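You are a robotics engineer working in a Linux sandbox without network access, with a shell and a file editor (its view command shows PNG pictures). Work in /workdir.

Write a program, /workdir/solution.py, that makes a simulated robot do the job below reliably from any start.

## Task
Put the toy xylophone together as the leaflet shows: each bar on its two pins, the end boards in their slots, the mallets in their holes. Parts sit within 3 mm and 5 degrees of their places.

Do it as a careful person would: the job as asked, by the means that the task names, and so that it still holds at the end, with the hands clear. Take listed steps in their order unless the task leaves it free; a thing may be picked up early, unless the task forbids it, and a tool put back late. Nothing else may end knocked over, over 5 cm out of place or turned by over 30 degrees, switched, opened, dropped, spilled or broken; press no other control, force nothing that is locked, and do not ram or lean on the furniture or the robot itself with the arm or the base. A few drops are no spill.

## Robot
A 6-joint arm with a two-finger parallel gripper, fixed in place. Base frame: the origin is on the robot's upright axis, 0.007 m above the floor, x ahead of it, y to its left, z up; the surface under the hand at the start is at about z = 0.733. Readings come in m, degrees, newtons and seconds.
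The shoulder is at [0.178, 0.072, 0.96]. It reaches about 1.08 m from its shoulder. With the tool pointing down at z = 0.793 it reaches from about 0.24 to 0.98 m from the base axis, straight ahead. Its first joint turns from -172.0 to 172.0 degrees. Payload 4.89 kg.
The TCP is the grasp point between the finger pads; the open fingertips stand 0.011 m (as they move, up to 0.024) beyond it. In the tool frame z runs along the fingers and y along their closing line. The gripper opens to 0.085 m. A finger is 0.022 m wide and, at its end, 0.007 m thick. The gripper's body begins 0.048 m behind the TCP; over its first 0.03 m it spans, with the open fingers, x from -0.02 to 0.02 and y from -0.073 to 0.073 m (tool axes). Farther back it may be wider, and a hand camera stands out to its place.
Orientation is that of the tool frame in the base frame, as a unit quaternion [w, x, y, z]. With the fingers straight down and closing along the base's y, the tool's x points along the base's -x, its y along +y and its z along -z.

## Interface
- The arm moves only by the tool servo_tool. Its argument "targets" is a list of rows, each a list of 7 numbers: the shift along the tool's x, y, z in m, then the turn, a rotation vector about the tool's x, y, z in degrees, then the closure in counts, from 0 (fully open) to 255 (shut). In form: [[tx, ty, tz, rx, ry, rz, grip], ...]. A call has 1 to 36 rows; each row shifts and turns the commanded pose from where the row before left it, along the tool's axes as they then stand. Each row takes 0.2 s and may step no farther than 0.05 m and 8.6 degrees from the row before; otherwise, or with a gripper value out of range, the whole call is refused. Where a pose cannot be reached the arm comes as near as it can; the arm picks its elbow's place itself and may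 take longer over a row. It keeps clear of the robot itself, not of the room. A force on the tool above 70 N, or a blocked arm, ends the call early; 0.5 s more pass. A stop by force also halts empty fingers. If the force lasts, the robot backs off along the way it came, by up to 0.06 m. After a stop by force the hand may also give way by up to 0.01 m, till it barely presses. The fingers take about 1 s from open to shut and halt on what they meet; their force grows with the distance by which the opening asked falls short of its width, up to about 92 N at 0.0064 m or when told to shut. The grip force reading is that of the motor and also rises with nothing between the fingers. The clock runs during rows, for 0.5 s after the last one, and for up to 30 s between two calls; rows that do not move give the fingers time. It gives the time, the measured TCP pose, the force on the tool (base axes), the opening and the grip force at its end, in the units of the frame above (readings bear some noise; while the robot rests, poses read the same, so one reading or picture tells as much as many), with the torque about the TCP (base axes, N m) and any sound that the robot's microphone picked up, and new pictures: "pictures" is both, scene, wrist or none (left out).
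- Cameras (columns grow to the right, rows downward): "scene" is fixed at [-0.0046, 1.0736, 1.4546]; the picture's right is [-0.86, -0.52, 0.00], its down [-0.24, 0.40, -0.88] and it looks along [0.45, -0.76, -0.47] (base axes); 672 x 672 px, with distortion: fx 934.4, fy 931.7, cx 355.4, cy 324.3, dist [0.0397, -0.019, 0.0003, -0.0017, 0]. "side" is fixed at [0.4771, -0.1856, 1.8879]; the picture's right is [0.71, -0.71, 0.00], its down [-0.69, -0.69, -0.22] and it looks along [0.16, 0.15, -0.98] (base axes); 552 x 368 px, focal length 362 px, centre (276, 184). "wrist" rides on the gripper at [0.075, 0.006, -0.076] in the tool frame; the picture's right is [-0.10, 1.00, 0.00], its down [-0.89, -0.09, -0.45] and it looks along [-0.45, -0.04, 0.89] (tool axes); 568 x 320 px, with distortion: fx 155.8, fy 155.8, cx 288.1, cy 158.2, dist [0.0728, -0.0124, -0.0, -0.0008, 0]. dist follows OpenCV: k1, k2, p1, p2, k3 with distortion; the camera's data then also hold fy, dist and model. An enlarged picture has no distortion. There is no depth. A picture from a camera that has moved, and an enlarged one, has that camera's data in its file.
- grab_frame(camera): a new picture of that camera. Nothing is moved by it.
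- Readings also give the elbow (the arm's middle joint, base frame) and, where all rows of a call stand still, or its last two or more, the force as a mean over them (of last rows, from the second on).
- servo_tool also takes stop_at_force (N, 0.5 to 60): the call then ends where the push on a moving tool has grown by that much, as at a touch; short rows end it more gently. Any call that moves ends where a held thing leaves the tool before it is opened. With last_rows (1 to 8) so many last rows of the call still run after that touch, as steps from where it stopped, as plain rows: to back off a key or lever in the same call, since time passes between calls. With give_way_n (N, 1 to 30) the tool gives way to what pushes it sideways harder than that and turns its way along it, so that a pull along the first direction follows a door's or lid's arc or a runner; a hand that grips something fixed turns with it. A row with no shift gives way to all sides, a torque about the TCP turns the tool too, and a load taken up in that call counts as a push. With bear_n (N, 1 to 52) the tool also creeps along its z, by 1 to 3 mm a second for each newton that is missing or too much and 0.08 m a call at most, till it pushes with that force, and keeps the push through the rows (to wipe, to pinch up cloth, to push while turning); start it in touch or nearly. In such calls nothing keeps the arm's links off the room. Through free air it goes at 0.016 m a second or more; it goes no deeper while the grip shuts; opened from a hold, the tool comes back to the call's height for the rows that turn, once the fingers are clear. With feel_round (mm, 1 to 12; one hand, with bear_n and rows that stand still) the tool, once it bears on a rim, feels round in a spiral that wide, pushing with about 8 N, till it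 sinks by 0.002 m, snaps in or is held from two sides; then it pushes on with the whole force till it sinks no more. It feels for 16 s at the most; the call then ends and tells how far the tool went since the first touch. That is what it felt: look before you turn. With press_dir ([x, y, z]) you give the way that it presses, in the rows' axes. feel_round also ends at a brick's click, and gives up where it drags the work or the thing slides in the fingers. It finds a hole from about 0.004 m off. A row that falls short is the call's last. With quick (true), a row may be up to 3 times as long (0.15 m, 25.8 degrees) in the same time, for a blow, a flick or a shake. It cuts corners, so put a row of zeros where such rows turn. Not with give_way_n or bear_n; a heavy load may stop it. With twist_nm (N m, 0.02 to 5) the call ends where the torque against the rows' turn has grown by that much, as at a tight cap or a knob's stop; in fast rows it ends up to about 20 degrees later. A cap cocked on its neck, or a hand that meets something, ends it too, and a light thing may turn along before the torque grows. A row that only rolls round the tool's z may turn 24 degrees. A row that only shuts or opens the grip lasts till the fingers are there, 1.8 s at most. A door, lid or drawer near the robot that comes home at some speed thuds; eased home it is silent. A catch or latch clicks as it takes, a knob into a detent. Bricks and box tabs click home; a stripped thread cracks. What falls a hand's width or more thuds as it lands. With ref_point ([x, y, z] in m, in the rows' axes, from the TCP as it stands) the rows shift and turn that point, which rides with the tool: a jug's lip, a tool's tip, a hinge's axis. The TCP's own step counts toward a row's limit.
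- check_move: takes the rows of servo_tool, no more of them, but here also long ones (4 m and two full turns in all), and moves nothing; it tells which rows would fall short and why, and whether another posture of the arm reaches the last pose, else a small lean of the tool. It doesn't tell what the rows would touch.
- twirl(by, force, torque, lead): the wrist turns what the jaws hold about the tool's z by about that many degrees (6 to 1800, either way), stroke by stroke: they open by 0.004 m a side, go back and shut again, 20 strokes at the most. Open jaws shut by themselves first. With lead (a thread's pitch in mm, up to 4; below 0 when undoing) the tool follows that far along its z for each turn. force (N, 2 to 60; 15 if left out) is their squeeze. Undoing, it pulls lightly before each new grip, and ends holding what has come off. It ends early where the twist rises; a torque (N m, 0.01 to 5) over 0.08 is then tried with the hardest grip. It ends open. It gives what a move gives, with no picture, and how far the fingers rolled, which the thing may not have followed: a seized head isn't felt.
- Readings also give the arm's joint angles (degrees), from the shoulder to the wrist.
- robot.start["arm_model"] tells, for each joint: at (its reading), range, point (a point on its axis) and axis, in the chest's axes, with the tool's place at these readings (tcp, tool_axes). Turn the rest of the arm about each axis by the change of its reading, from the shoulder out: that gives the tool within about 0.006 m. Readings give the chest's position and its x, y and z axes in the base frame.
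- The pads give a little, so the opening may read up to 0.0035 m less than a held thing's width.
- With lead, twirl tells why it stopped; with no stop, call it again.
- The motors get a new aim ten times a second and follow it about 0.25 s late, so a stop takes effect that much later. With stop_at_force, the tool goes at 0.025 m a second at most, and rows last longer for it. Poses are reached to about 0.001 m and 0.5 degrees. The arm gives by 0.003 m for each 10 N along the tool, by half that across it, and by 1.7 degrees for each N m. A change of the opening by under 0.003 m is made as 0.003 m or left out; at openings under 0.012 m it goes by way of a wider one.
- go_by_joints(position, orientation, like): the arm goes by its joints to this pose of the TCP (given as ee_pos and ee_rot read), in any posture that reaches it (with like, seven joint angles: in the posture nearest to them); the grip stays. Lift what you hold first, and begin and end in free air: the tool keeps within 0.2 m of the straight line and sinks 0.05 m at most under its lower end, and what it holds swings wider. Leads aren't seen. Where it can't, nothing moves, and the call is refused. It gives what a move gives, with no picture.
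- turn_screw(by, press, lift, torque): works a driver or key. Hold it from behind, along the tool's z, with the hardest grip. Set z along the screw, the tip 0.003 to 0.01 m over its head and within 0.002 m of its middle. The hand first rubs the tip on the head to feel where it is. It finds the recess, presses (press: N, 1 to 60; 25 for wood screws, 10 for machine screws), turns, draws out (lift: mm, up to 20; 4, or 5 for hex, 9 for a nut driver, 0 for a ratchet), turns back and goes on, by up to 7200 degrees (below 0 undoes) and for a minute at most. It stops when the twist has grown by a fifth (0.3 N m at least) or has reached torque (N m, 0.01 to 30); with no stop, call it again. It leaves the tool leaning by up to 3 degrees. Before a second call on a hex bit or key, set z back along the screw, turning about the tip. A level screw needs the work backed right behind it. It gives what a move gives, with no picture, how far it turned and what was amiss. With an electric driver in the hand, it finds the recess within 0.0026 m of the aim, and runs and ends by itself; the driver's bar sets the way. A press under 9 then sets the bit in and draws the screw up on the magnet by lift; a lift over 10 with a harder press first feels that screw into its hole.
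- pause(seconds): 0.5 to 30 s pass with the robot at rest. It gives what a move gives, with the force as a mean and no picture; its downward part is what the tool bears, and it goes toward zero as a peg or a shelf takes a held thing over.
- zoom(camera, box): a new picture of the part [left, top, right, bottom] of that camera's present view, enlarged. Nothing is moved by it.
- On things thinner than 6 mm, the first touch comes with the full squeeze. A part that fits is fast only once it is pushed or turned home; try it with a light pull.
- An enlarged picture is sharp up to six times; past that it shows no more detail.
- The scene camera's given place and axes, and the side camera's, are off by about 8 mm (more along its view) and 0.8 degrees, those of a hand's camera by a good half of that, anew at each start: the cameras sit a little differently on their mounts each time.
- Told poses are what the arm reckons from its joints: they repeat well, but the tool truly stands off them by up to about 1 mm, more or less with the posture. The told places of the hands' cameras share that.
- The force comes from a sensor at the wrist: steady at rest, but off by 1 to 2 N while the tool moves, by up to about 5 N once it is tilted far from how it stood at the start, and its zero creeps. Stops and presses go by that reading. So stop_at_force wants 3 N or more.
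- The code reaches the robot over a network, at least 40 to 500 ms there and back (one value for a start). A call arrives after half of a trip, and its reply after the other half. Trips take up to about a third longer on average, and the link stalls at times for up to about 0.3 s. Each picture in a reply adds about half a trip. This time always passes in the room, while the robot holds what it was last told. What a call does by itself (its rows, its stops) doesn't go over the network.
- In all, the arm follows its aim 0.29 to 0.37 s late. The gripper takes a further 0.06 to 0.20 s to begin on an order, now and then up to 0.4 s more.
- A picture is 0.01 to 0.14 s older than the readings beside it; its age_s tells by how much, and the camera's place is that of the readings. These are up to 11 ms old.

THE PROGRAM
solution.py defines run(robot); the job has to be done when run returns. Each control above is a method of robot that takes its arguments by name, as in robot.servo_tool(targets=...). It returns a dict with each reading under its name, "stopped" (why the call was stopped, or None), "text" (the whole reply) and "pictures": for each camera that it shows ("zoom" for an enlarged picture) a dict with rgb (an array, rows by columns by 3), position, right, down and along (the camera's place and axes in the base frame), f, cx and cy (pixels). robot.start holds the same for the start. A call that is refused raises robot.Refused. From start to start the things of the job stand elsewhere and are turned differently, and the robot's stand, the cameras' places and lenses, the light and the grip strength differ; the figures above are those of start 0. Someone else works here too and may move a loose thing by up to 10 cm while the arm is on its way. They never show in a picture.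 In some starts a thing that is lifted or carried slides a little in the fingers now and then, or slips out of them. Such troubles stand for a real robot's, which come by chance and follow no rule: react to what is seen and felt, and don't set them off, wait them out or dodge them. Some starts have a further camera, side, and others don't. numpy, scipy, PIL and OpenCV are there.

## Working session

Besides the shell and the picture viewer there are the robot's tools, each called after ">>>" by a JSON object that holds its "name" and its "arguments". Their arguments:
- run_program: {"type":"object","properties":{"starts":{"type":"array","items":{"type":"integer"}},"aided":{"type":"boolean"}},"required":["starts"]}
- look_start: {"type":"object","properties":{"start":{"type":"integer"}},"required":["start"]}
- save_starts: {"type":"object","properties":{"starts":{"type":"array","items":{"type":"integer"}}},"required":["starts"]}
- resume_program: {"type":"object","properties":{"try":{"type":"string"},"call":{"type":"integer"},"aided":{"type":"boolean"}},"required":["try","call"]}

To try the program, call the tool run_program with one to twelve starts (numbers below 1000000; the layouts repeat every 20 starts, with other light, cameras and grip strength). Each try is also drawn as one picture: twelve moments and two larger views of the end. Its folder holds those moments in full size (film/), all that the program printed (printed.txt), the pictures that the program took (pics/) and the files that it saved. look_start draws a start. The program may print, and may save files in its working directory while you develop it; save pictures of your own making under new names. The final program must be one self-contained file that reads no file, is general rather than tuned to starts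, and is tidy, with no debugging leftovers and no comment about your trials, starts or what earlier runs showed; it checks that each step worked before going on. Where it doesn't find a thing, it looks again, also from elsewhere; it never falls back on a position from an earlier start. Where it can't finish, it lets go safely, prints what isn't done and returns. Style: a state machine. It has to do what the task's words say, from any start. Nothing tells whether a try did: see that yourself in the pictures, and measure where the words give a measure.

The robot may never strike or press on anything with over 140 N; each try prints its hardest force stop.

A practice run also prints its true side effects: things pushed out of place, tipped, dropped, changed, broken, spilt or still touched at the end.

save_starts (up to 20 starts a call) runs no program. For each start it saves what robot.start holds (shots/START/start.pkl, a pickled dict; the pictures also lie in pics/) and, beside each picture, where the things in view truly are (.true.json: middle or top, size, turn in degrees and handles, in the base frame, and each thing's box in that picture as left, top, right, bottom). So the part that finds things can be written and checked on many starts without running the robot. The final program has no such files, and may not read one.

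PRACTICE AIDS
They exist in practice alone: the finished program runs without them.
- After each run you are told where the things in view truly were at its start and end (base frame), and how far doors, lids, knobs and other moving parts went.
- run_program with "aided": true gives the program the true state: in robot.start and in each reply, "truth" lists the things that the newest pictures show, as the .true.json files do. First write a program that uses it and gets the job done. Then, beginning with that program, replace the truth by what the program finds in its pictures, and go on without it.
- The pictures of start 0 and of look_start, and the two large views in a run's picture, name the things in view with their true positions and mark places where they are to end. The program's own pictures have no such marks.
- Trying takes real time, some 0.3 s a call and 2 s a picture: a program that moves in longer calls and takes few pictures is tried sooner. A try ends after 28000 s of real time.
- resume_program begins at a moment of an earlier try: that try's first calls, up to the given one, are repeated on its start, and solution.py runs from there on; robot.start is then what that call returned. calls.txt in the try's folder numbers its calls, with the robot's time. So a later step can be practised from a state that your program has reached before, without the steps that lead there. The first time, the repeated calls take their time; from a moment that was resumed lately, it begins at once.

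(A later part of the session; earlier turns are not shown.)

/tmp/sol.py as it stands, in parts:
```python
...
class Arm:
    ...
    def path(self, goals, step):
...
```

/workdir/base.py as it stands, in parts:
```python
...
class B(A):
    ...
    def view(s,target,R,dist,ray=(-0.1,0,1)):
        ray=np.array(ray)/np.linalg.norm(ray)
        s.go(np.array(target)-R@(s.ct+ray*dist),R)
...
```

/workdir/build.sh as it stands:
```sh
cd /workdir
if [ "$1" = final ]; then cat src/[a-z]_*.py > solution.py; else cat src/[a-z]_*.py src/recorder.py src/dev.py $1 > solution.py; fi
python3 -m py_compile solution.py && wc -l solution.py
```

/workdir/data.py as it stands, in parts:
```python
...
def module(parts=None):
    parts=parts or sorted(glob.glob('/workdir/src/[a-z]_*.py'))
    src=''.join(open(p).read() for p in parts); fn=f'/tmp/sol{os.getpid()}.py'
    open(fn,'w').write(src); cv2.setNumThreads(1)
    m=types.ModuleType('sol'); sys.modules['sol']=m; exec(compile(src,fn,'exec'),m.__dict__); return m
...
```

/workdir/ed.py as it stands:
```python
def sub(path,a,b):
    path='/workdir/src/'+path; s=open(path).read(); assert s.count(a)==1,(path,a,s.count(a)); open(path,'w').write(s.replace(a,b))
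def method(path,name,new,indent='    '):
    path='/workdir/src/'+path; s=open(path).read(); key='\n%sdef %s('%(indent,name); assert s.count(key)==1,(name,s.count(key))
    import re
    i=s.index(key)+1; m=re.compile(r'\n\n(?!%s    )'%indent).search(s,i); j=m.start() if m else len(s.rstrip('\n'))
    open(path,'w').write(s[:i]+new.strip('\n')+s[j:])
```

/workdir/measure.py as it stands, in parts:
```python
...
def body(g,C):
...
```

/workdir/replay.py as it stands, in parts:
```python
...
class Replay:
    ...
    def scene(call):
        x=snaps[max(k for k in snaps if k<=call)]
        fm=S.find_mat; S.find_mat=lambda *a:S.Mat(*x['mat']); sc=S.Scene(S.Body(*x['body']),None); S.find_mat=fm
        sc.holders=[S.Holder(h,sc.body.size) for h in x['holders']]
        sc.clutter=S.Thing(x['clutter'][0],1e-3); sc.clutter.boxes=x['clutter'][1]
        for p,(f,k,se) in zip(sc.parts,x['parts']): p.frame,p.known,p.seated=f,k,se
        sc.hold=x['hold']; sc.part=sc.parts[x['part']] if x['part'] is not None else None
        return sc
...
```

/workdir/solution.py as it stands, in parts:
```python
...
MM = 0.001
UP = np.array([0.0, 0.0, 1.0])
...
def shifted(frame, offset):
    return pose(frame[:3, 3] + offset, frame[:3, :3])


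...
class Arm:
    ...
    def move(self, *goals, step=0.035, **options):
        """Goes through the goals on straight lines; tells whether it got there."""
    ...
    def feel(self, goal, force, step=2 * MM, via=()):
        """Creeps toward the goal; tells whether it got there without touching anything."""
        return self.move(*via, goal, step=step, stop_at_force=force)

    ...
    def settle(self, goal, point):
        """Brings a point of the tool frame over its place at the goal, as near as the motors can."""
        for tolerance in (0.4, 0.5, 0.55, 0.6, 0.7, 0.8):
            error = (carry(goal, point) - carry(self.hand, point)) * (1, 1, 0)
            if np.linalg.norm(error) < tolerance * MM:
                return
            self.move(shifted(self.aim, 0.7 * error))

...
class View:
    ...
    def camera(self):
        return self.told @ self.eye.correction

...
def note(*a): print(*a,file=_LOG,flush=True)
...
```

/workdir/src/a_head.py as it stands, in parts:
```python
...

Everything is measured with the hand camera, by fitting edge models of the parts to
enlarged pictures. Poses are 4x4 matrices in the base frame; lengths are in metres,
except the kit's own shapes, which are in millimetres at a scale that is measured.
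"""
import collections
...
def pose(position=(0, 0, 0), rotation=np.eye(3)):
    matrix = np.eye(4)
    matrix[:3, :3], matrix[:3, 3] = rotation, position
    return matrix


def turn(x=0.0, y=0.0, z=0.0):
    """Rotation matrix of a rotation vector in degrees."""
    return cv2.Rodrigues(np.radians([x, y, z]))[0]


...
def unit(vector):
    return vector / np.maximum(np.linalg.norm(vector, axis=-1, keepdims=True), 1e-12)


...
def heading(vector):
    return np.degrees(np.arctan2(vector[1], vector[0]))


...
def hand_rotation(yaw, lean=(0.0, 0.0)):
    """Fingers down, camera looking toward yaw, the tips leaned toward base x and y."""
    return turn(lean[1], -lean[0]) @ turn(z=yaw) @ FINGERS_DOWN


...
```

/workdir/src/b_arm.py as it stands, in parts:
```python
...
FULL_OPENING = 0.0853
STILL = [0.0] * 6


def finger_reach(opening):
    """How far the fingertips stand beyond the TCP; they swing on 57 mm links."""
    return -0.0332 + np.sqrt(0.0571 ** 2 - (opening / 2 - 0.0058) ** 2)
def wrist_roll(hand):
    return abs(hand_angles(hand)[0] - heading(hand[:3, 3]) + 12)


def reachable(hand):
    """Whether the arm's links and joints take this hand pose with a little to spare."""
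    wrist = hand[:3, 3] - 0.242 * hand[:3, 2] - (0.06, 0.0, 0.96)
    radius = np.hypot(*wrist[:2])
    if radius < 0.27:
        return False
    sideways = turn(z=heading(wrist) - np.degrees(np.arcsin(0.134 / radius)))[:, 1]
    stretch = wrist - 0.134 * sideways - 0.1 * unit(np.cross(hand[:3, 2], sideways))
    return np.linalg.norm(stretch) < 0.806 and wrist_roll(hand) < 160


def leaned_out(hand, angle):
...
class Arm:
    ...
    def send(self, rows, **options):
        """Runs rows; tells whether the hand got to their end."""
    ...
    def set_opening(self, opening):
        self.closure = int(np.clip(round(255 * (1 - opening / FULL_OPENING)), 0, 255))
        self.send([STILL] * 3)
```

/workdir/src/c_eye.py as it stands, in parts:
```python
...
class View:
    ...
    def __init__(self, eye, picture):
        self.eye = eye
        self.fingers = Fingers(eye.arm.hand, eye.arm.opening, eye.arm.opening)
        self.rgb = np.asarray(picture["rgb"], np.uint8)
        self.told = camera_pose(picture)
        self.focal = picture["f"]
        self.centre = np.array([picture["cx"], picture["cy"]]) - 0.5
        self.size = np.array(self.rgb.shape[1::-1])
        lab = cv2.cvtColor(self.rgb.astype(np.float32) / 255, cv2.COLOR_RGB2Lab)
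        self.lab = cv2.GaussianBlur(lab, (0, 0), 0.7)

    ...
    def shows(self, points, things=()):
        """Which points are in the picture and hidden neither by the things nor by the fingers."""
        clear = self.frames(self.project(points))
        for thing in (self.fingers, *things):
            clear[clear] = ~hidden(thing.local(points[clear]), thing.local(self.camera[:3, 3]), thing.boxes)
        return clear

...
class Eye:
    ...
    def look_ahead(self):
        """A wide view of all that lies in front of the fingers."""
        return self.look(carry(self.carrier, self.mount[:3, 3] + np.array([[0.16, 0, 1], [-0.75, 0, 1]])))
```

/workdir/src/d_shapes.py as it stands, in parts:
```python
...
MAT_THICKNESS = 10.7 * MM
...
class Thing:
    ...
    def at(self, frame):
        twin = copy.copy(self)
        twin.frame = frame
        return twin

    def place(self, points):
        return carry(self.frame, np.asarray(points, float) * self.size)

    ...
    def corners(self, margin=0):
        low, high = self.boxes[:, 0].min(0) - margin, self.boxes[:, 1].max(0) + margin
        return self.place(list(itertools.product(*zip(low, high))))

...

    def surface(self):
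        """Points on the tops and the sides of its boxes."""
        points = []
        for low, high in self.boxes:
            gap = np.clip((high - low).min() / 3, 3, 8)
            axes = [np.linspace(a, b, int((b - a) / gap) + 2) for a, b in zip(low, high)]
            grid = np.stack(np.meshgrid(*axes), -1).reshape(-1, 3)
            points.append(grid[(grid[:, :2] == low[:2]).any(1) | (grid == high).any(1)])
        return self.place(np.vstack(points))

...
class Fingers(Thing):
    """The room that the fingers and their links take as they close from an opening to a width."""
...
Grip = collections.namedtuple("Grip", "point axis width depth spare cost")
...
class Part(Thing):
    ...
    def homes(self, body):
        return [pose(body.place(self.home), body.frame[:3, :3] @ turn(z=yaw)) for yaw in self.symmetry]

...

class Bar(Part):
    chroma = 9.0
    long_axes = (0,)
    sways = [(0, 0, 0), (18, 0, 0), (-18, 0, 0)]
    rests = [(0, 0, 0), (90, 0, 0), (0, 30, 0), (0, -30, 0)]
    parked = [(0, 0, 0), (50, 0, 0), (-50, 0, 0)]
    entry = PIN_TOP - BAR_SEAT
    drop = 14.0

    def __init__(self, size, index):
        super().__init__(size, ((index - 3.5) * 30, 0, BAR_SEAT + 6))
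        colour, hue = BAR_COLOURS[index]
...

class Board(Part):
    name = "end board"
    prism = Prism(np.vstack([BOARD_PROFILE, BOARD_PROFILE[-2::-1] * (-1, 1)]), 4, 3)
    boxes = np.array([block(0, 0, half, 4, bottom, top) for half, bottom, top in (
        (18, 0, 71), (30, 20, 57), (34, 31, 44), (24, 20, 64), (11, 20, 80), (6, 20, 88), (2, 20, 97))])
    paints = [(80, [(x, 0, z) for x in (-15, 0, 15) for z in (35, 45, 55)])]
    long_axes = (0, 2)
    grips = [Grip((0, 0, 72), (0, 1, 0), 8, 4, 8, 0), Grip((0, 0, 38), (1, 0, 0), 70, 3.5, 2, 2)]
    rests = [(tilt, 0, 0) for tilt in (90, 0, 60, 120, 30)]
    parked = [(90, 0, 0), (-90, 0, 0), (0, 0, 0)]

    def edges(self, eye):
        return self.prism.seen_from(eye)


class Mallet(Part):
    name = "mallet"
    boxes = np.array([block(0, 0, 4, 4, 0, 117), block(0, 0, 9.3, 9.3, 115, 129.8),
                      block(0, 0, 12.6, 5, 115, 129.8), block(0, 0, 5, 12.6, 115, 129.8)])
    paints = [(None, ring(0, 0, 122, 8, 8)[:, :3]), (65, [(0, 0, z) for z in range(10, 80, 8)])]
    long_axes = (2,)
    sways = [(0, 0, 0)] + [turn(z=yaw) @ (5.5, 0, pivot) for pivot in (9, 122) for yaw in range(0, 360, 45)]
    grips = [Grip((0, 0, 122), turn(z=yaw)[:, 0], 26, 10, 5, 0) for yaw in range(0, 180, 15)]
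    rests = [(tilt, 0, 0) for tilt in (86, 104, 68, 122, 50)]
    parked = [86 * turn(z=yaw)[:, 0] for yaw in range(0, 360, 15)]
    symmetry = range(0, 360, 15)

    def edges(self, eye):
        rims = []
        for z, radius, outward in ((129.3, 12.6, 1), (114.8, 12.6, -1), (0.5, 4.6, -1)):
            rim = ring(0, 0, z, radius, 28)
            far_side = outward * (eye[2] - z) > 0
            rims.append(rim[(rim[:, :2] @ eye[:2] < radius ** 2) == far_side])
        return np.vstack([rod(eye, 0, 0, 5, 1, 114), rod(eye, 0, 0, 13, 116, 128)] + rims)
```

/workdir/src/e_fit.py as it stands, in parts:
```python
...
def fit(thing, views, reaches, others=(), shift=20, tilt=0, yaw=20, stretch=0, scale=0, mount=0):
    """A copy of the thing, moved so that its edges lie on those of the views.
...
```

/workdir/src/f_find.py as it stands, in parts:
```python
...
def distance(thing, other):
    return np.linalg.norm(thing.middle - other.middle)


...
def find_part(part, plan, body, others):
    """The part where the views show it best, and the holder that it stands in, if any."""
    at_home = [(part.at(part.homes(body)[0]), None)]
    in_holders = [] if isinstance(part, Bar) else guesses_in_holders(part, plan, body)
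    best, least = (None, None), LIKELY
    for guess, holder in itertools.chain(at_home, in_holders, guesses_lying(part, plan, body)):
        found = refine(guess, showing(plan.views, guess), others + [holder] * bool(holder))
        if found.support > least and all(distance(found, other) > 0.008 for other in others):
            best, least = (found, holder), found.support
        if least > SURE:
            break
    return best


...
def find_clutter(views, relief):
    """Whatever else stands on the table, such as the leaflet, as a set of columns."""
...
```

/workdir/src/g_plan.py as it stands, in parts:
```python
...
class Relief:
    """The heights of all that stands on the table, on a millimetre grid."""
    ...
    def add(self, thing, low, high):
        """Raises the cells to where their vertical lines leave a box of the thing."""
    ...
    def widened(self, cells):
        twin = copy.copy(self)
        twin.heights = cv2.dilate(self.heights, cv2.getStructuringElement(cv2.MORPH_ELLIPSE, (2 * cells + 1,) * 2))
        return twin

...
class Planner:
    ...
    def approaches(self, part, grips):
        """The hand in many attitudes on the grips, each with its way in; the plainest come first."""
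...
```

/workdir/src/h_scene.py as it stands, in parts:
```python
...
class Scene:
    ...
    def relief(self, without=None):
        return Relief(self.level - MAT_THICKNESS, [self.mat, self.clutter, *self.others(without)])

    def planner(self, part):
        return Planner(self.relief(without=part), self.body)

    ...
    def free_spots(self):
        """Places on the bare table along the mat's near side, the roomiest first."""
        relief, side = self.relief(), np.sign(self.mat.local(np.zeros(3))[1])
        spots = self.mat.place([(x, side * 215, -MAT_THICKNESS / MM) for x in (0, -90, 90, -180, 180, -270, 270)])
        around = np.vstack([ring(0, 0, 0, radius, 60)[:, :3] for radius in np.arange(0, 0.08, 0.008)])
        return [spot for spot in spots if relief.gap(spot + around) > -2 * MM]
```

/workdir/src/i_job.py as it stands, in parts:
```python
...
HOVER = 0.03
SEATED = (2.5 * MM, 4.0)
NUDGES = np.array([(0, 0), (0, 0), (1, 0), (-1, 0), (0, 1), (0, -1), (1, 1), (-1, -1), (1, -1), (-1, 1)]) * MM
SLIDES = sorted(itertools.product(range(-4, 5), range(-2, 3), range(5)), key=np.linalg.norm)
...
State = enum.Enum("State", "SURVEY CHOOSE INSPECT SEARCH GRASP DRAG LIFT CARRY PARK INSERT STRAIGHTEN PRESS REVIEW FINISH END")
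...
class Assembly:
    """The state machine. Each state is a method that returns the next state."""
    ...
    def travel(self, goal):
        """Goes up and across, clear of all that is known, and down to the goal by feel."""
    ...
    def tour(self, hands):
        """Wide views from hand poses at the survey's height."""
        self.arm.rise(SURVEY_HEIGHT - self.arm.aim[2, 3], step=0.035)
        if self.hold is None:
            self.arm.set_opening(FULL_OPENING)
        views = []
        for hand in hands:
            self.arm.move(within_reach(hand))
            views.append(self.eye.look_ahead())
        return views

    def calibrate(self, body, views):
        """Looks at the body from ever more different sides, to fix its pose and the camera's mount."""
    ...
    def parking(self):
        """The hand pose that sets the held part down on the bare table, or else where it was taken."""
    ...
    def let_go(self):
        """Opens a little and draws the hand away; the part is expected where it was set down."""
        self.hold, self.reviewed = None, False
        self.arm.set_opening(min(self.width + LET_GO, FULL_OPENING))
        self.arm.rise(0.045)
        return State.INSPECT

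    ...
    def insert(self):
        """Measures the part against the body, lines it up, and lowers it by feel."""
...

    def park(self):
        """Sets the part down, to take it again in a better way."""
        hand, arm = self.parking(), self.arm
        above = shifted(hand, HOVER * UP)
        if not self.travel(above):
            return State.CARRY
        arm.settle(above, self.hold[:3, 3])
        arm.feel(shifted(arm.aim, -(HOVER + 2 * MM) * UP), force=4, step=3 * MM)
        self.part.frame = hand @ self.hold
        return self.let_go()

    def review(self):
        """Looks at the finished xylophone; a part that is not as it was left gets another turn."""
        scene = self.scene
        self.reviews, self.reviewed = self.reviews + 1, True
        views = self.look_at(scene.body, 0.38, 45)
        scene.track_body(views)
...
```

```bash
cd /workdir && cat > /tmp/e.py <<'EOF'
from ed import *
sub('c_eye.py','''        self.fingers = Fingers(eye.arm.hand, eye.arm.opening, eye.arm.opening)
''','''        self.blinds = [Fingers(eye.arm.hand, eye.arm.opening, eye.arm.opening)]
''')
sub('c_eye.py','''hidden neither by the things nor by the fingers."""''','''hidden neither by the things nor by the hand."""''')
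sub('c_eye.py','(self.fingers, *things)','(*self.blinds, *things)')
sub('i_job.py','''            views.append(self.eye.look_ahead())
''','''            views.append(self.eye.look_ahead())
            if self.hold is not None:
                views[-1].blinds.append(self.part.at(self.arm.hand @ self.hold))
''')
sub('d_shapes.py','''    def surface(self):''','''    def contains(self, point, margin=3):
        local = self.local(point)
        return ((self.boxes[:, 0] - margin < local) & (local < self.boxes[:, 1] + margin)).all(1).any()

    def surface(self):''')
sub('f_find.py','''        if found.support > least and all(distance(found, other) > 0.008 for other in others):
''','''        taken = any(other.contains(found.middle) for other in others if isinstance(other, Part))
        if found.support > least and not taken:
''')
method('i_job.py','park','''
    def park(self):
        """Sets the part down, to take it again in a better way."""
        hand, arm = self.parking(), self.arm
        if not self.travel(shifted(hand, HOVER * UP)):
            return State.CARRY
        for nudge in NUDGES:
            above = shifted(hand, [*nudge, HOVER])
            arm.move(above, step=6 * MM)
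            arm.settle(above, self.hold[:3, 3])
            arm.feel(shifted(arm.aim, -(HOVER + 2 * MM) * UP), force=4, step=3 * MM)
            if arm.hand[2, 3] < hand[2, 3] + HOVER / 2:
                break
        self.part.frame = arm.hand @ self.hold
        return self.let_go()
''')
EOF
PYTHONPATH=. python3 /tmp/e.py && bash build.sh final && awk 'length>110{print FNR": "length": "$0}' solution.py; python3 -m pyflakes solution.py; python3 -m pycodestyle --max-line-length=120 solution.py | head; python3 - <<'EOF'
import re,ast
s=open('/workdir/solution.py').read(); t=ast.parse(s)
names={n.name for n in ast.walk(t) if isinstance(n,(ast.FunctionDef,ast.ClassDef))}|{n.id for n in ast.walk(t) if isinstance(n,ast.Name)}|{n.attr for n in ast.walk(t) if isinstance(n,ast.Attribute) and isinstance(n.ctx,ast.Store)}
loads={n.id for n in ast.walk(t) if isinstance(n,ast.Name) and isinstance(n.ctx,ast.Load)}|{n.attr for n in ast.walk(t) if isinstance(n,ast.Attribute) and isinstance(n.ctx,ast.Load)}
print(sorted(names-loads))
for f in ast.walk(t):
    if isinstance(f,ast.FunctionDef):
        st={n.id for n in ast.walk(f) if isinstance(n,ast.Name) and isinstance(n.ctx,ast.Store)}|{a.arg for a in f.args.args}
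        ld={n.id for n in ast.walk(f) if isinstance(n,ast.Name) and isinstance(n.ctx,ast.Load)}
        if st-ld-{'self','_'}: print(f.name,st-ld-{'self','_'})
print([f.name for f in ast.walk(t) if isinstance(f,(ast.FunctionDef,ast.ClassDef)) and not ast.get_docstring(f) and f.name!='__init__'])
EOF
```

```text
1551 solution.py
291: 112: BOARD_PROFILE = np.array([(17.9, 0), (17.9, 20), (29.9, 20), (35.6, 35.6), (31.0, 56.8), (13.6, 76.3), (0, 98)])
723: 111:         return cv2.warpPerspective(view.lab, warp, self.cells, flags=flags), cv2.erode(inside, np.ones((5, 5)))
926: 114:     points = points[(points[:, 2] > relief.floor + 0.03) & (relief.widened(15).at(points) < relief.floor + 0.015)]
930: 113:     clutter.boxes = np.array([block(x, y, 0.13 * z, 0.13 * z, 0, 1.06 * z) for x, y, z in clutter.local(points)])
963: 115:         twin.heights = cv2.dilate(self.heights, cv2.getStructuringElement(cv2.MORPH_ELLIPSE, (2 * cells + 1,) * 2))
1050: 114:         shifts = [length * turn(z=yaw)[:, 0] for length in np.arange(0, 0.06, 0.004) for yaw in range(0, 360, 30)]
1057: 111:         for _, hand, _, _ in self.approaches(part, [Grip(part.local(top), axis, 0, 0, 0, 0) for axis in axes]):
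1070: 114:                 if all(self.tight.at(inner + share * shift).max() < ceiling for share in np.linspace(0, 1.1, 12)):
1156: 119:             if a.known and b.known and (a.middle - b.middle) @ (self.body.place(a.home) - self.body.place(b.home)) < 0:
1162: 114:         spots = self.mat.place([(x, side * 215, -MAT_THICKNESS / MM) for x in (0, -90, 90, -180, 180, -270, 270)])
1177: 127: State = enum.Enum("State", "SURVEY CHOOSE INSPECT SEARCH GRASP DRAG LIFT CARRY PARK INSERT STRAIGHTEN PRESS REVIEW FINISH END")
1240: 113:         return self.arm.move(*ends) and (np.allclose(ends[1], goal) or self.arm.feel(goal, force=8, step=5 * MM))
1318: 123:         release = self.scene.planner(part).release(self.hold, self.width, part.homes(body), (part.drop + 2) * part.size[0])
1427: 112:         if fit(seen, [view], (1.5, 1), others, shift=0.5, yaw=0).support < 0.65 and self.tries[State.GRASP] % 3:
1479: 117:         points = np.vstack([part.at(arm.hand @ self.hold).corners(8), part.at(part.homes(scene.body)[0]).corners(8)])
1487: 114:         above = shifted(release.hand, [*NUDGES[self.tries[State.INSERT] - 1], part.entry * part.size[0] + 4 * MM])
1488: 113:         if arm.feel(above, force=6, step=5 * MM, via=[shifted(above, max(arm.aim[2, 3] - above[2, 3], 0) * UP)]):
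['_', '__doc__', 'choose', 'drag', 'finish', 'inspect', 'lift', 'press', 'review', 'search', 'straighten', 'survey']
edges {'eye'}
guided {'body'}
['pose', 'turn_of', 'carry', 'shifted', 'unit', 'wrap', 'heading', 'angle_between', 'wrist_roll', 'within_reach', 'camera_pose', 'bar_length', 'line', 'ring', 'rectangle', 'block', 'Bar', 'Board', 'Mallet', 'sample', 'visible_edges', 'showing', 'strongest', 'distance', 'plan_around', 'hand_points', 'lean_of', 'run', 'hand', 'opening', 'gripping', 'rise', 'set_opening', 'camera', 'pixels', 'project', 'frames', 'rays', 'carrier', 'mount', 'seen_from', 'at', 'place', 'local', 'corners', 'middle', 'contains', 'pieces', 'edges', 'pieces', 'edges', 'homes', 'swayed', 'guided', 'upright', 'edges', 'edges', 'edges', 'cells', 'widened', 'at', 'level', 'known', 'others', 'relief', 'planner', 'run', 'step', 'lose']
python3.13: No module named pyflakes
python3.13: No module named pycodestyle
```

```bash
cd /workdir && cp -r src /tmp/src_bak && cat > /tmp/e.py <<'EOF'
from ed import *
sub('a_head.py','''Everything is measured with the hand camera, by fitting edge models of the parts to
enlarged pictures. Poses are 4x4 matrices in the base frame; lengths are in metres,
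except the kit's own shapes, which are in millimetres at a scale that is measured.
''','''The job is the state machine Assembly, at the end of this file:

    SURVEY -> CHOOSE -> INSPECT -> GRASP -> LIFT -> CARRY -> INSERT -> INSPECT -> CHOOSE ...
                     -> REVIEW -> CHOOSE -> FINISH

SEARCH, DRAG, PARK, STRAIGHTEN and PRESS put right what a check has found amiss.

Things are measured by fitting edge models to enlarged pictures of the hand camera and the
scene camera. Poses are 4x4 matrices in the base frame; lengths are in metres, except the
kit's own shapes, which are in millimetres at a scale that is measured.
''')
method('b_arm.py','reachable','''
def reachable(hand):
    """Whether the arm's links and joints take this hand pose with a little to spare."""
    wrist = hand[:3, 3] - TOOL_LENGTH * hand[:3, 2] - ARM_PIVOT
    radius = np.hypot(*wrist[:2])
    if radius < LEAST_RADIUS:
        return False
    sideways = turn(z=heading(wrist) - np.degrees(np.arcsin(WRIST_OFFSET / radius)))[:, 1]
    stretch = wrist - WRIST_OFFSET * sideways - WRIST_LINK * unit(np.cross(hand[:3, 2], sideways))
    return np.linalg.norm(stretch) < FULL_STRETCH and wrist_roll(hand) < 160
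''',indent='')
sub('b_arm.py','''STILL = [0.0] * 6
''','''STILL = [0.0] * 6
ARM_PIVOT = (0.06, 0.0, 0.96)            # where the axes of the first two joints meet
TOOL_LENGTH, WRIST_LINK, WRIST_OFFSET = 0.242, 0.1, 0.134
LEAST_RADIUS, FULL_STRETCH = 0.27, 0.806
''')
sub('d_shapes.py','''(35.6, 35.6), (31.0, 56.8), (13.6, 76.3), (0, 98)])''','''(35.6, 35.6),
                          (31.0, 56.8), (13.6, 76.3), (0, 98)])''')
sub('d_shapes.py','''class Bar(Part):
''','''class Bar(Part):
    """A sounding bar along x, with two holes; the longest has the index 0."""

''')
sub('d_shapes.py','''class Board(Part):
''','''class Board(Part):
    """A leaf-shaped end board that stands on its tab."""

''')
sub('d_shapes.py','''class Mallet(Part):
''','''class Mallet(Part):
    """A wooden shaft along z with a black head on top."""

''')
sub('e_fit.py','''        return cv2.warpPerspective(view.lab, warp, self.cells, flags=flags), cv2.erode(inside, np.ones((5, 5)))
''','''        image = cv2.warpPerspective(view.lab, warp, self.cells, flags=flags)
        return image, cv2.erode(inside, np.ones((5, 5)))
''')
sub('f_find.py','''    points = points[(points[:, 2] > relief.floor + 0.03) & (relief.widened(15).at(points) < relief.floor + 0.015)]
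''','''    points = points[points[:, 2] > relief.floor + 0.03]
    points = points[relief.widened(15).at(points) < relief.floor + 0.015]
''')
sub('f_find.py','''0, 1.06 * z) for x, y, z in clutter.local(points)])''','''0, 1.06 * z)
                              for x, y, z in clutter.local(points)])''')
sub('g_plan.py','''        twin.heights = cv2.dilate(self.heights, cv2.getStructuringElement(cv2.MORPH_ELLIPSE, (2 * cells + 1,) * 2))
''','''        disc = cv2.getStructuringElement(cv2.MORPH_ELLIPSE, (2 * cells + 1,) * 2)
        twin.heights = cv2.dilate(self.heights, disc)
''')
sub('g_plan.py','''turn(z=yaw)[:, 0] for length in np.arange(0, 0.06, 0.004) for yaw''','''turn(z=yaw)[:, 0]
                  for length in np.arange(0, 0.06, 0.004) for yaw''')
sub('g_plan.py','''        for _, hand, _, _ in self.approaches(part, [Grip(part.local(top), axis, 0, 0, 0, 0) for axis in axes]):
''','''        grips = [Grip(part.local(top), axis, 0, 0, 0, 0) for axis in axes]
        for _, hand, _, _ in self.approaches(part, grips):
''')
sub('g_plan.py','''                if all(self.tight.at(inner + share * shift).max() < ceiling for share in np.linspace(0, 1.1, 12)):
''','''                swept = np.vstack([inner + share * shift for share in np.linspace(0, 1.1, 12)])
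                if self.tight.at(swept).max() < ceiling:
''')
sub('h_scene.py','''            if a.known and b.known and (a.middle - b.middle) @ (self.body.place(a.home) - self.body.place(b.home)) < 0:
''','''            crossed = (a.middle - b.middle) @ (self.body.place(a.home) - self.body.place(b.home)) < 0
            if a.known and b.known and crossed:
''')
sub('h_scene.py','''-MAT_THICKNESS / MM) for x in (0, -90''','''-MAT_THICKNESS / MM)
                                for x in (0, -90''')
sub('h_scene.py','''near side, the roomiest first.''','''near side, from its middle outward.''')
sub('i_job.py','''"SURVEY CHOOSE INSPECT SEARCH GRASP DRAG LIFT CARRY PARK INSERT STRAIGHTEN PRESS REVIEW FINISH END")''','''"SURVEY CHOOSE INSPECT GRASP LIFT CARRY INSERT REVIEW FINISH END "
                           "SEARCH DRAG PARK STRAIGHTEN PRESS")''')
sub('i_job.py','''        release = self.scene.planner(part).release(self.hold, self.width, part.homes(body), (part.drop + 2) * part.size[0])
''','''        drop = (part.drop + 2) * part.size[0]
        release = self.scene.planner(part).release(self.hold, self.width, part.homes(body), drop)
''')
sub('i_job.py','''        if fit(seen, [view], (1.5, 1), others, shift=0.5, yaw=0).support < 0.65 and self.tries[State.GRASP] % 3:
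''','''        doubtful = fit(seen, [view], (1.5, 1), others, shift=0.5, yaw=0).support < 0.65
        if doubtful and self.tries[State.GRASP] % 3:
''')
sub('i_job.py','''        points = np.vstack([part.at(arm.hand @ self.hold).corners(8), part.at(part.homes(scene.body)[0]).corners(8)])
''','''        frames = arm.hand @ self.hold, part.homes(scene.body)[0]
        points = np.vstack([part.at(frame).corners(8) for frame in frames])
''')
sub('i_job.py','''        above = shifted(release.hand, [*NUDGES[self.tries[State.INSERT] - 1], part.entry * part.size[0] + 4 * MM])
        if arm.feel(above, force=6, step=5 * MM, via=[shifted(above, max(arm.aim[2, 3] - above[2, 3], 0) * UP)]):
''','''        nudge = NUDGES[self.tries[State.INSERT] - 1]
        above = shifted(release.hand, [*nudge, part.entry * part.size[0] + 4 * MM])
        lined_up = shifted(above, max(arm.aim[2, 3] - above[2, 3], 0) * UP)
        if arm.feel(above, force=6, step=5 * MM, via=[lined_up]):
''')
sub('i_job.py','''SEATED = (2.5 * MM, 4.0)
''','''SEATED = (2.5 * MM, 4.0)         # the misfit that is accepted, a little under what the job allows
''')
import glob,re
for f in sorted(glob.glob('/workdir/src/[a-z]_*.py')):
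    s=re.sub(r'\n{4,}','\n\n\n',open(f).read().strip('\n'))+'\n'
    open(f,'w').write(s if 'a_head' in f else '\n\n'+s)
EOF
PYTHONPATH=. python3 /tmp/e.py && bash build.sh final && awk 'length>110{print FNR": "length": "$0}' solution.py; python3 - <<'EOF'
import sys; sys.path.insert(0,'/workdir')
import solution as S, numpy as np
S.triangulate=lambda v:np.zeros((0,3))
c=S.find_clutter([],S.Relief(0.7,[])); print(c.boxes.shape); S.Relief(0.7,[c])
print(S.reachable(S.pose((0.6,0,0.8),S.hand_rotation(0))),S.reachable(S.pose((1.0,0,0.8),S.hand_rotation(0))))
EOF
cat > src/exp2.py <<'EOF'

_dropped=set(); _rng=None
_choose=Assembly.choose
def _choose2(s):
    for p in s.scene.parts[2:8]: p.seated=True
    if all(p.seated for p in s.scene.parts): s.reviewed=True
    r=_choose(s)
    for p in s.scene.parts[2:8]: p.seated=False
    return r
Assembly.choose=_choose2
_carry=Assembly.carry
def _carry2(s):
    global _rng
    _rng=_rng or np.random.default_rng(int(abs(s.scene.body.frame[0,3])*1e3))
    k=s.scene.parts.index(s.part)
    if k not in _dropped and k not in (9,11) and s.arm.gripping:
        _dropped.add(k)
        if k in (8,10): s.arm.move(shifted(s.arm.aim,[0,0,_rng.uniform(0,0.04)]))
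        else:
            _,hover=s.release()
            if hover is not None:
                share=1 if k==1 else _rng.uniform(0,0.8)
                s.travel(pose((*(s.arm.aim[:2,3]*(1-share)+share*hover[:2,3]),hover[2,3]+0.06),hover[:3,:3]))
        s.arm.set_opening(s.width+0.004); s.arm.send([STILL]*5); s.arm.set_opening(s.width-0.0055); note('  DROPPED')
    return _carry(s)
Assembly.carry=_carry2
EOF
bash build.sh src/exp2.py
```

```text
1583 solution.py
1267: 113:         return self.arm.move(*ends) and (np.allclose(ends[1], goal) or self.arm.feel(goal, force=8, step=5 * MM))
(0,)
True False
1677 solution.py
```

>>> {"name": "run_program", "arguments": {"starts": [2,5,6,8,11,15], "aided": true}}

```text
start 2: the program ran to its end; ended at 701 s after 328 calls; force stops 0; side effects: xy orange was dropped, not set down; picture: runs/017_start2/film.png
truly, at the start (base frame, m): xylophone body middle [0.565, 0.045, 0.796], turned -82.0 degrees; red xylophone bar middle [0.731, 0.026, 0.759], turned -66.0 degrees; orange xylophone bar middle [0.461, 0.27, 0.759], turned -82.0 degrees; yellow xylophone bar middle [0.66, 0.418, 0.759], turned 127.0 degrees; green xylophone bar middle [0.658, -0.338, 0.759], turned 102.0 degrees; teal xylophone bar middle [0.562, 0.418, 0.759], turned 138.0 degrees; blue xylophone bar middle [0.515, -0.21, 0.759], turned 141.0 degrees; purple xylophone bar middle [0.725, 0.192, 0.759], turned 150.0 degrees; pink xylophone bar middle [0.529, -0.333, 0.759], turned 20.0 degrees; gold end board middle [0.655, 0.249, 0.807], turned -94.0 degrees; toy mallet middle [0.659, 0.319, 0.824], turned 165.0 degrees; gold end board middle [0.706, -0.202, 0.807], turned 79.0 degrees; toy mallet middle [0.692, -0.272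, 0.824], turned -65.0 degrees; holding block middle [0.7, -0.232, 0.765], turned -101.0 degrees; grey felt board middle [0.613, 0.026, 0.747], turned -84.0 degrees
truly, at the end (base frame, m): xylophone body middle [0.565, 0.045, 0.796], turned -82.0 degrees; red xylophone bar middle [0.55, 0.149, 0.823], turned 99.0 degrees; orange xylophone bar middle [0.554, 0.12, 0.823], turned -81.0 degrees; yellow xylophone bar middle [0.66, 0.418, 0.759], turned 127.0 degrees; green xylophone bar middle [0.658, -0.338, 0.759], turned 102.0 degrees; teal xylophone bar middle [0.562, 0.418, 0.759], turned 138.0 degrees; blue xylophone bar middle [0.515, -0.21, 0.759], turned 141.0 degrees; purple xylophone bar middle [0.725, 0.192, 0.759], turned 150.0 degrees; pink xylophone bar middle [0.529, -0.333, 0.759], turned 20.0 degrees; gold end board middle [0.544, 0.188, 0.853], turned -82.0 degrees; toy mallet middle [0.645, -0.051, 0.825], turned 119.0 degrees; gold end board middle [0.586, -0.098, 0.853], turned 98.0 degrees; toy mallet middle [0.514, -0.071, 0.825], turned -59.0 degrees; grey felt board middle [0.613, 0.026, 0.747], turned -84.0 degrees
The red bar is not in the fingers.
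The orange bar is not in the fingers.
The end board is not in the fingers.
The mallet is not in the fingers.
Not in place: yellow bar, green bar, teal bar, blue bar, purple bar, pink bar

start 5: the program ran to its end; ended at 650 s after 329 calls; force stops 0; side effects: xy orange was dropped, not set down; picture: runs/017_start5/film.png
truly, at the start (base frame, m): xylophone body middle [0.695, 0.014, 0.799], turned -99.0 degrees; red xylophone bar middle [0.704, 0.214, 0.764], turned 94.0 degrees; orange xylophone bar middle [0.63, 0.394, 0.764], turned 44.0 degrees; yellow xylophone bar middle [0.616, -0.346, 0.764], turned -19.0 degrees; green xylophone bar middle [0.673, -0.226, 0.764], turned -108.0 degrees; teal xylophone bar middle [0.815, 0.484, 0.754], turned 101.0 degrees; blue xylophone bar middle [0.71, 0.266, 0.764], turned 83.0 degrees; purple xylophone bar middle [0.705, -0.159, 0.764], turned 88.0 degrees; pink xylophone bar middle [0.965, -0.028, 0.754], turned 169.0 degrees; gold end board middle [0.831, 0.236, 0.809], turned -65.0 degrees; toy mallet middle [0.803, 0.295, 0.825], turned 25.0 degrees; gold end board middle [0.808, -0.238, 0.809], turned -90.0 degrees; toy mallet middle [0.808, -0.173, 0.825], turned 58.0 degrees
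truly, at the end (base frame, m): xylophone body middle [0.695, 0.014, 0.799], turned -99.0 degrees; red xylophone bar middle [0.71, 0.11, 0.824], turned 81.0 degrees; orange xylophone bar middle [0.707, 0.082, 0.824], turned 81.0 degrees; yellow xylophone bar middle [0.616, -0.346, 0.764], turned -19.0 degrees; green xylophone bar middle [0.673, -0.226, 0.764], turned -108.0 degrees; teal xylophone bar middle [0.815, 0.484, 0.754], turned 101.0 degrees; blue xylophone bar middle [0.71, 0.266, 0.764], turned 83.0 degrees; purple xylophone bar middle [0.705, -0.159, 0.764], turned 88.0 degrees; pink xylophone bar middle [0.965, -0.028, 0.754], turned 169.0 degrees; gold end board middle [0.717, 0.145, 0.851], turned -99.0 degrees; toy mallet middle [0.62, -0.073, 0.826], turned -24.0 degrees; gold end board middle [0.675, -0.117, 0.851], turned -99.0 degrees; toy mallet middle [0.74, -0.092, 0.825], turned 47.0 degrees; grey felt board middle [0.742, 0.031, 0.754], turned -92.0 degrees; holding block middle [0.808, -0.21, 0.77], turned 90.0 degrees
The red bar is not in the fingers.
The orange bar is not in the fingers.
The end board is not in the fingers.
The mallet is not in the fingers.
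Not in place: yellow bar, green bar, teal bar, blue bar, purple bar, pink bar

start 6: the program ran to its end; ended at 768 s after 384 calls; force stops 0; side effects: none; picture: runs/017_start6/film.png
truly, at the start (base frame, m): xylophone body middle [0.629, -0.104, 0.804], turned -86.0 degrees; red xylophone bar middle [0.6, -0.516, 0.765], turned 164.0 degrees; orange xylophone bar middle [0.567, 0.101, 0.765], turned -66.0 degrees; yellow xylophone bar middle [0.568, 0.184, 0.765], turned -54.0 degrees; green xylophone bar middle [0.62, -0.313, 0.765], turned -79.0 degrees; teal xylophone bar middle [0.934, 0.077, 0.755], turned 141.0 degrees; blue xylophone bar middle [0.743, -0.481, 0.765], turned -90.0 degrees; purple xylophone bar middle [0.692, 0.266, 0.765], turned -111.0 degrees; pink xylophone bar middle [0.549, -0.438, 0.764], turned -96.0 degrees; gold end board middle [0.713, 0.113, 0.816], turned -76.0 degrees; toy mallet middle [0.696, 0.186, 0.834], turned 175.0 degrees; gold end board middle [0.763, -0.397, 0.816], turned -72.0 degrees; toy mallet middle [0.74, -0.326, 0.834], turned 70.0 degrees; holding block middle [0.706, 0.145, 0.772], turned 104.0 degrees; grey felt board middle [0.655, -0.115, 0.754], turned -84.0 degrees
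truly, at the end (base frame, m): xylophone body middle [0.629, -0.104, 0.804], turned -86.0 degrees; red xylophone bar middle [0.622, 0.009, 0.833], turned 94.0 degrees; orange xylophone bar middle [0.623, -0.024, 0.833], turned -85.0 degrees; yellow xylophone bar middle [0.568, 0.184, 0.765], turned -54.0 degrees; green xylophone bar middle [0.62, -0.313, 0.765], turned -79.0 degrees; teal xylophone bar middle [0.934, 0.077, 0.755], turned 141.0 degrees; blue xylophone bar middle [0.743, -0.481, 0.765], turned -90.0 degrees; purple xylophone bar middle [0.692, 0.266, 0.765], turned -111.0 degrees; pink xylophone bar middle [0.549, -0.438, 0.764], turned -96.0 degrees; gold end board middle [0.618, 0.048, 0.864], turned -85.0 degrees; toy mallet middle [0.696, 0.186, 0.834], turned 175.0 degrees; gold end board middle [0.641, -0.256, 0.864], turned -86.0 degrees; toy mallet middle [0.74, -0.326, 0.834], turned 70.0 degrees; holding block middle [0.706, 0.145, 0.772], turned 104.0 degrees; grey felt board middle [0.655, -0.115, 0.754], turned -84.0 degrees
The red bar is not in the fingers.
The red bar is not in the fingers.
The orange bar is not in the fingers.
The end board is not in the fingers.
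Trouble: there is no room for the fingers at the mallet.
Not in place: yellow bar, green bar, teal bar, blue bar, purple bar, pink bar, mallet, mallet

start 8: the program ran to its end; ended at 607 s after 312 calls; force stops 0; side effects: xy orange was dropped, not set down; picture: runs/017_start8/film.png
truly, at the start (base frame, m): xylophone body middle [0.72, 0.015, 0.795], turned -82.0 degrees; red xylophone bar middle [0.931, -0.104, 0.754], turned -37.0 degrees; orange xylophone bar middle [0.692, 0.326, 0.759], turned -44.0 degrees; yellow xylophone bar middle [0.758, 0.22, 0.759], turned 34.0 degrees; green xylophone bar middle [0.679, -0.473, 0.749], turned -82.0 degrees; teal xylophone bar middle [0.814, 0.38, 0.759], turned 15.0 degrees; blue xylophone bar middle [0.682, -0.196, 0.759], turned 89.0 degrees; purple xylophone bar middle [0.665, -0.299, 0.759], turned -13.0 degrees; pink xylophone bar middle [0.863, 0.061, 0.759], turned -144.0 degrees; gold end board middle [0.835, 0.277, 0.805], turned 96.0 degrees; toy mallet middle [0.842, 0.21, 0.822], turned -143.0 degrees; gold end board middle [0.859, -0.25, 0.805], turned -75.0 degrees; toy mallet middle [0.842, -0.185, 0.822], turned 159.0 degrees
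truly, at the end (base frame, m): xylophone body middle [0.72, 0.015, 0.795], turned -82.0 degrees; red xylophone bar middle [0.705, 0.115, 0.821], turned 99.0 degrees; orange xylophone bar middle [0.71, 0.087, 0.821], turned -82.0 degrees; yellow xylophone bar middle [0.758, 0.22, 0.759], turned 34.0 degrees; green xylophone bar middle [0.679, -0.473, 0.749], turned -82.0 degrees; teal xylophone bar middle [0.814, 0.38, 0.759], turned 15.0 degrees; blue xylophone bar middle [0.682, -0.196, 0.759], turned 89.0 degrees; purple xylophone bar middle [0.665, -0.299, 0.759], turned -13.0 degrees; pink xylophone bar middle [0.866, 0.063, 0.759], turned -144.0 degrees; gold end board middle [0.7, 0.152, 0.849], turned 98.0 degrees; toy mallet middle [0.797, -0.075, 0.823], turned -176.0 degrees; gold end board middle [0.739, -0.121, 0.849], turned -82.0 degrees; toy mallet middle [0.67, -0.093, 0.823], turned 148.0 degrees; holding block middle [0.852, -0.222, 0.765], turned 105.0 degrees; grey felt board middle [0.757, 0.01, 0.748], turned -89.0 degrees
The red bar is not in the fingers.
The orange bar is not in the fingers.
The end board is not in the fingers.
The mallet is not in the fingers.
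Not in place: yellow bar, green bar, teal bar, blue bar, purple bar, pink bar

start 11: the program ran to its end; ended at 772 s after 378 calls; force stops 0; side effects: xy orange was dropped, not set down; picture: runs/017_start11/film.png
truly, at the start (base frame, m): xylophone body middle [0.662, 0.026, 0.802], turned -94.0 degrees; red xylophone bar middle [0.723, -0.423, 0.755], turned 92.0 degrees; orange xylophone bar middle [0.549, 0.41, 0.766], turned -77.0 degrees; yellow xylophone bar middle [0.713, 0.416, 0.766], turned -41.0 degrees; green xylophone bar middle [0.591, -0.372, 0.763], turned 176.0 degrees; teal xylophone bar middle [0.638, 0.247, 0.766], turned 113.0 degrees; blue xylophone bar middle [0.672, -0.161, 0.766], turned -94.0 degrees; purple xylophone bar middle [0.581, 0.318, 0.766], turned -174.0 degrees; pink xylophone bar middle [0.559, -0.269, 0.766], turned -108.0 degrees; gold end board middle [0.763, 0.264, 0.812], turned -91.0 degrees; toy mallet middle [0.764, 0.332, 0.829], turned -172.0 degrees; gold end board middle [0.793, -0.231, 0.812], turned -97.0 degrees; toy mallet middle [0.801, -0.163, 0.829], turned -132.0 degrees; grey felt board middle [0.685, 0.039, 0.754], turned -88.0 degrees; holding block middle [0.796, -0.202, 0.772], turned 83.0 degrees
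truly, at the end (base frame, m): xylophone body middle [0.662, 0.026, 0.802], turned -94.0 degrees; red xylophone bar middle [0.669, 0.127, 0.828], turned 86.0 degrees; orange xylophone bar middle [0.668, 0.099, 0.828], turned -95.0 degrees; yellow xylophone bar middle [0.713, 0.416, 0.766], turned -41.0 degrees; green xylophone bar middle [0.591, -0.372, 0.763], turned 176.0 degrees; teal xylophone bar middle [0.638, 0.247, 0.766], turned 113.0 degrees; blue xylophone bar middle [0.672, -0.161, 0.766], turned -94.0 degrees; purple xylophone bar middle [0.581, 0.318, 0.766], turned -174.0 degrees; pink xylophone bar middle [0.559, -0.269, 0.766], turned -108.0 degrees; gold end board middle [0.673, 0.164, 0.856], turned -94.0 degrees; toy mallet middle [0.591, -0.072, 0.83], turned 144.0 degrees; gold end board middle [0.652, -0.114, 0.856], turned -94.0 degrees; toy mallet middle [0.719, -0.081, 0.83], turned -137.0 degrees; grey felt board middle [0.685, 0.039, 0.754], turned -88.0 degrees; holding block middle [0.796, -0.202, 0.772], turned 83.0 degrees
The red bar is not in the fingers.
The orange bar is not in the fingers.
The end board is not in the fingers.
The mallet is not in the fingers.
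Not in place: yellow bar, green bar, teal bar, blue bar, purple bar, pink bar

start 15: the program ran to its end; ended at 621 s after 326 calls; force stops 0; side effects: xy orange was dropped, not set down; picture: runs/017_start15/film.png
truly, at the start (base frame, m): xylophone body middle [0.69, -0.002, 0.794], turned -108.0 degrees; red xylophone bar middle [0.642, -0.274, 0.759], turned 100.0 degrees; orange xylophone bar middle [0.8, 0.373, 0.759], turned 81.0 degrees; yellow xylophone bar middle [0.674, 0.199, 0.759], turned -95.0 degrees; green xylophone bar middle [0.616, -0.406, 0.759], turned 171.0 degrees; teal xylophone bar middle [0.657, -0.199, 0.759], turned 109.0 degrees; blue xylophone bar middle [0.604, 0.355, 0.759], turned -65.0 degrees; purple xylophone bar middle [0.641, 0.271, 0.759], turned -78.0 degrees; pink xylophone bar middle [0.696, -0.334, 0.759], turned -170.0 degrees; gold end board middle [0.791, 0.228, 0.804], turned -91.0 degrees; toy mallet middle [0.792, 0.293, 0.82], turned 101.0 degrees; gold end board middle [0.789, -0.278, 0.804], turned 82.0 degrees; toy mallet middle [0.78, -0.343, 0.82], turned -45.0 degrees
truly, at the end (base frame, m): xylophone body middle [0.69, -0.002, 0.794], turned -108.0 degrees; red xylophone bar middle [0.721, 0.091, 0.819], turned 72.0 degrees; orange xylophone bar middle [0.712, 0.064, 0.819], turned 73.0 degrees; yellow xylophone bar middle [0.674, 0.199, 0.759], turned -95.0 degrees; green xylophone bar middle [0.616, -0.406, 0.759], turned 171.0 degrees; teal xylophone bar middle [0.657, -0.199, 0.759], turned 109.0 degrees; blue xylophone bar middle [0.604, 0.355, 0.759], turned -65.0 degrees; purple xylophone bar middle [0.641, 0.271, 0.759], turned -78.0 degrees; pink xylophone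 bar middle [0.696, -0.334, 0.759], turned -170.0 degrees; gold end board middle [0.731, 0.125, 0.846], turned -108.0 degrees; toy mallet middle [0.601, -0.076, 0.821], turned 59.0 degrees; gold end board middle [0.649, -0.129, 0.846], turned 72.0 degrees; toy mallet middle [0.718, -0.115, 0.821], turned -35.0 degrees; grey felt board middle [0.712, -0.01, 0.748], turned -92.0 degrees; holding block middle [0.785, -0.306, 0.765], turned -98.0 degrees
The red bar is not in the fingers.
The orange bar is not in the fingers.
The end board is not in the fingers.
The mallet is not in the fingers.
Not in place: yellow bar, green bar, teal bar, blue bar, purple bar, pink bar
```

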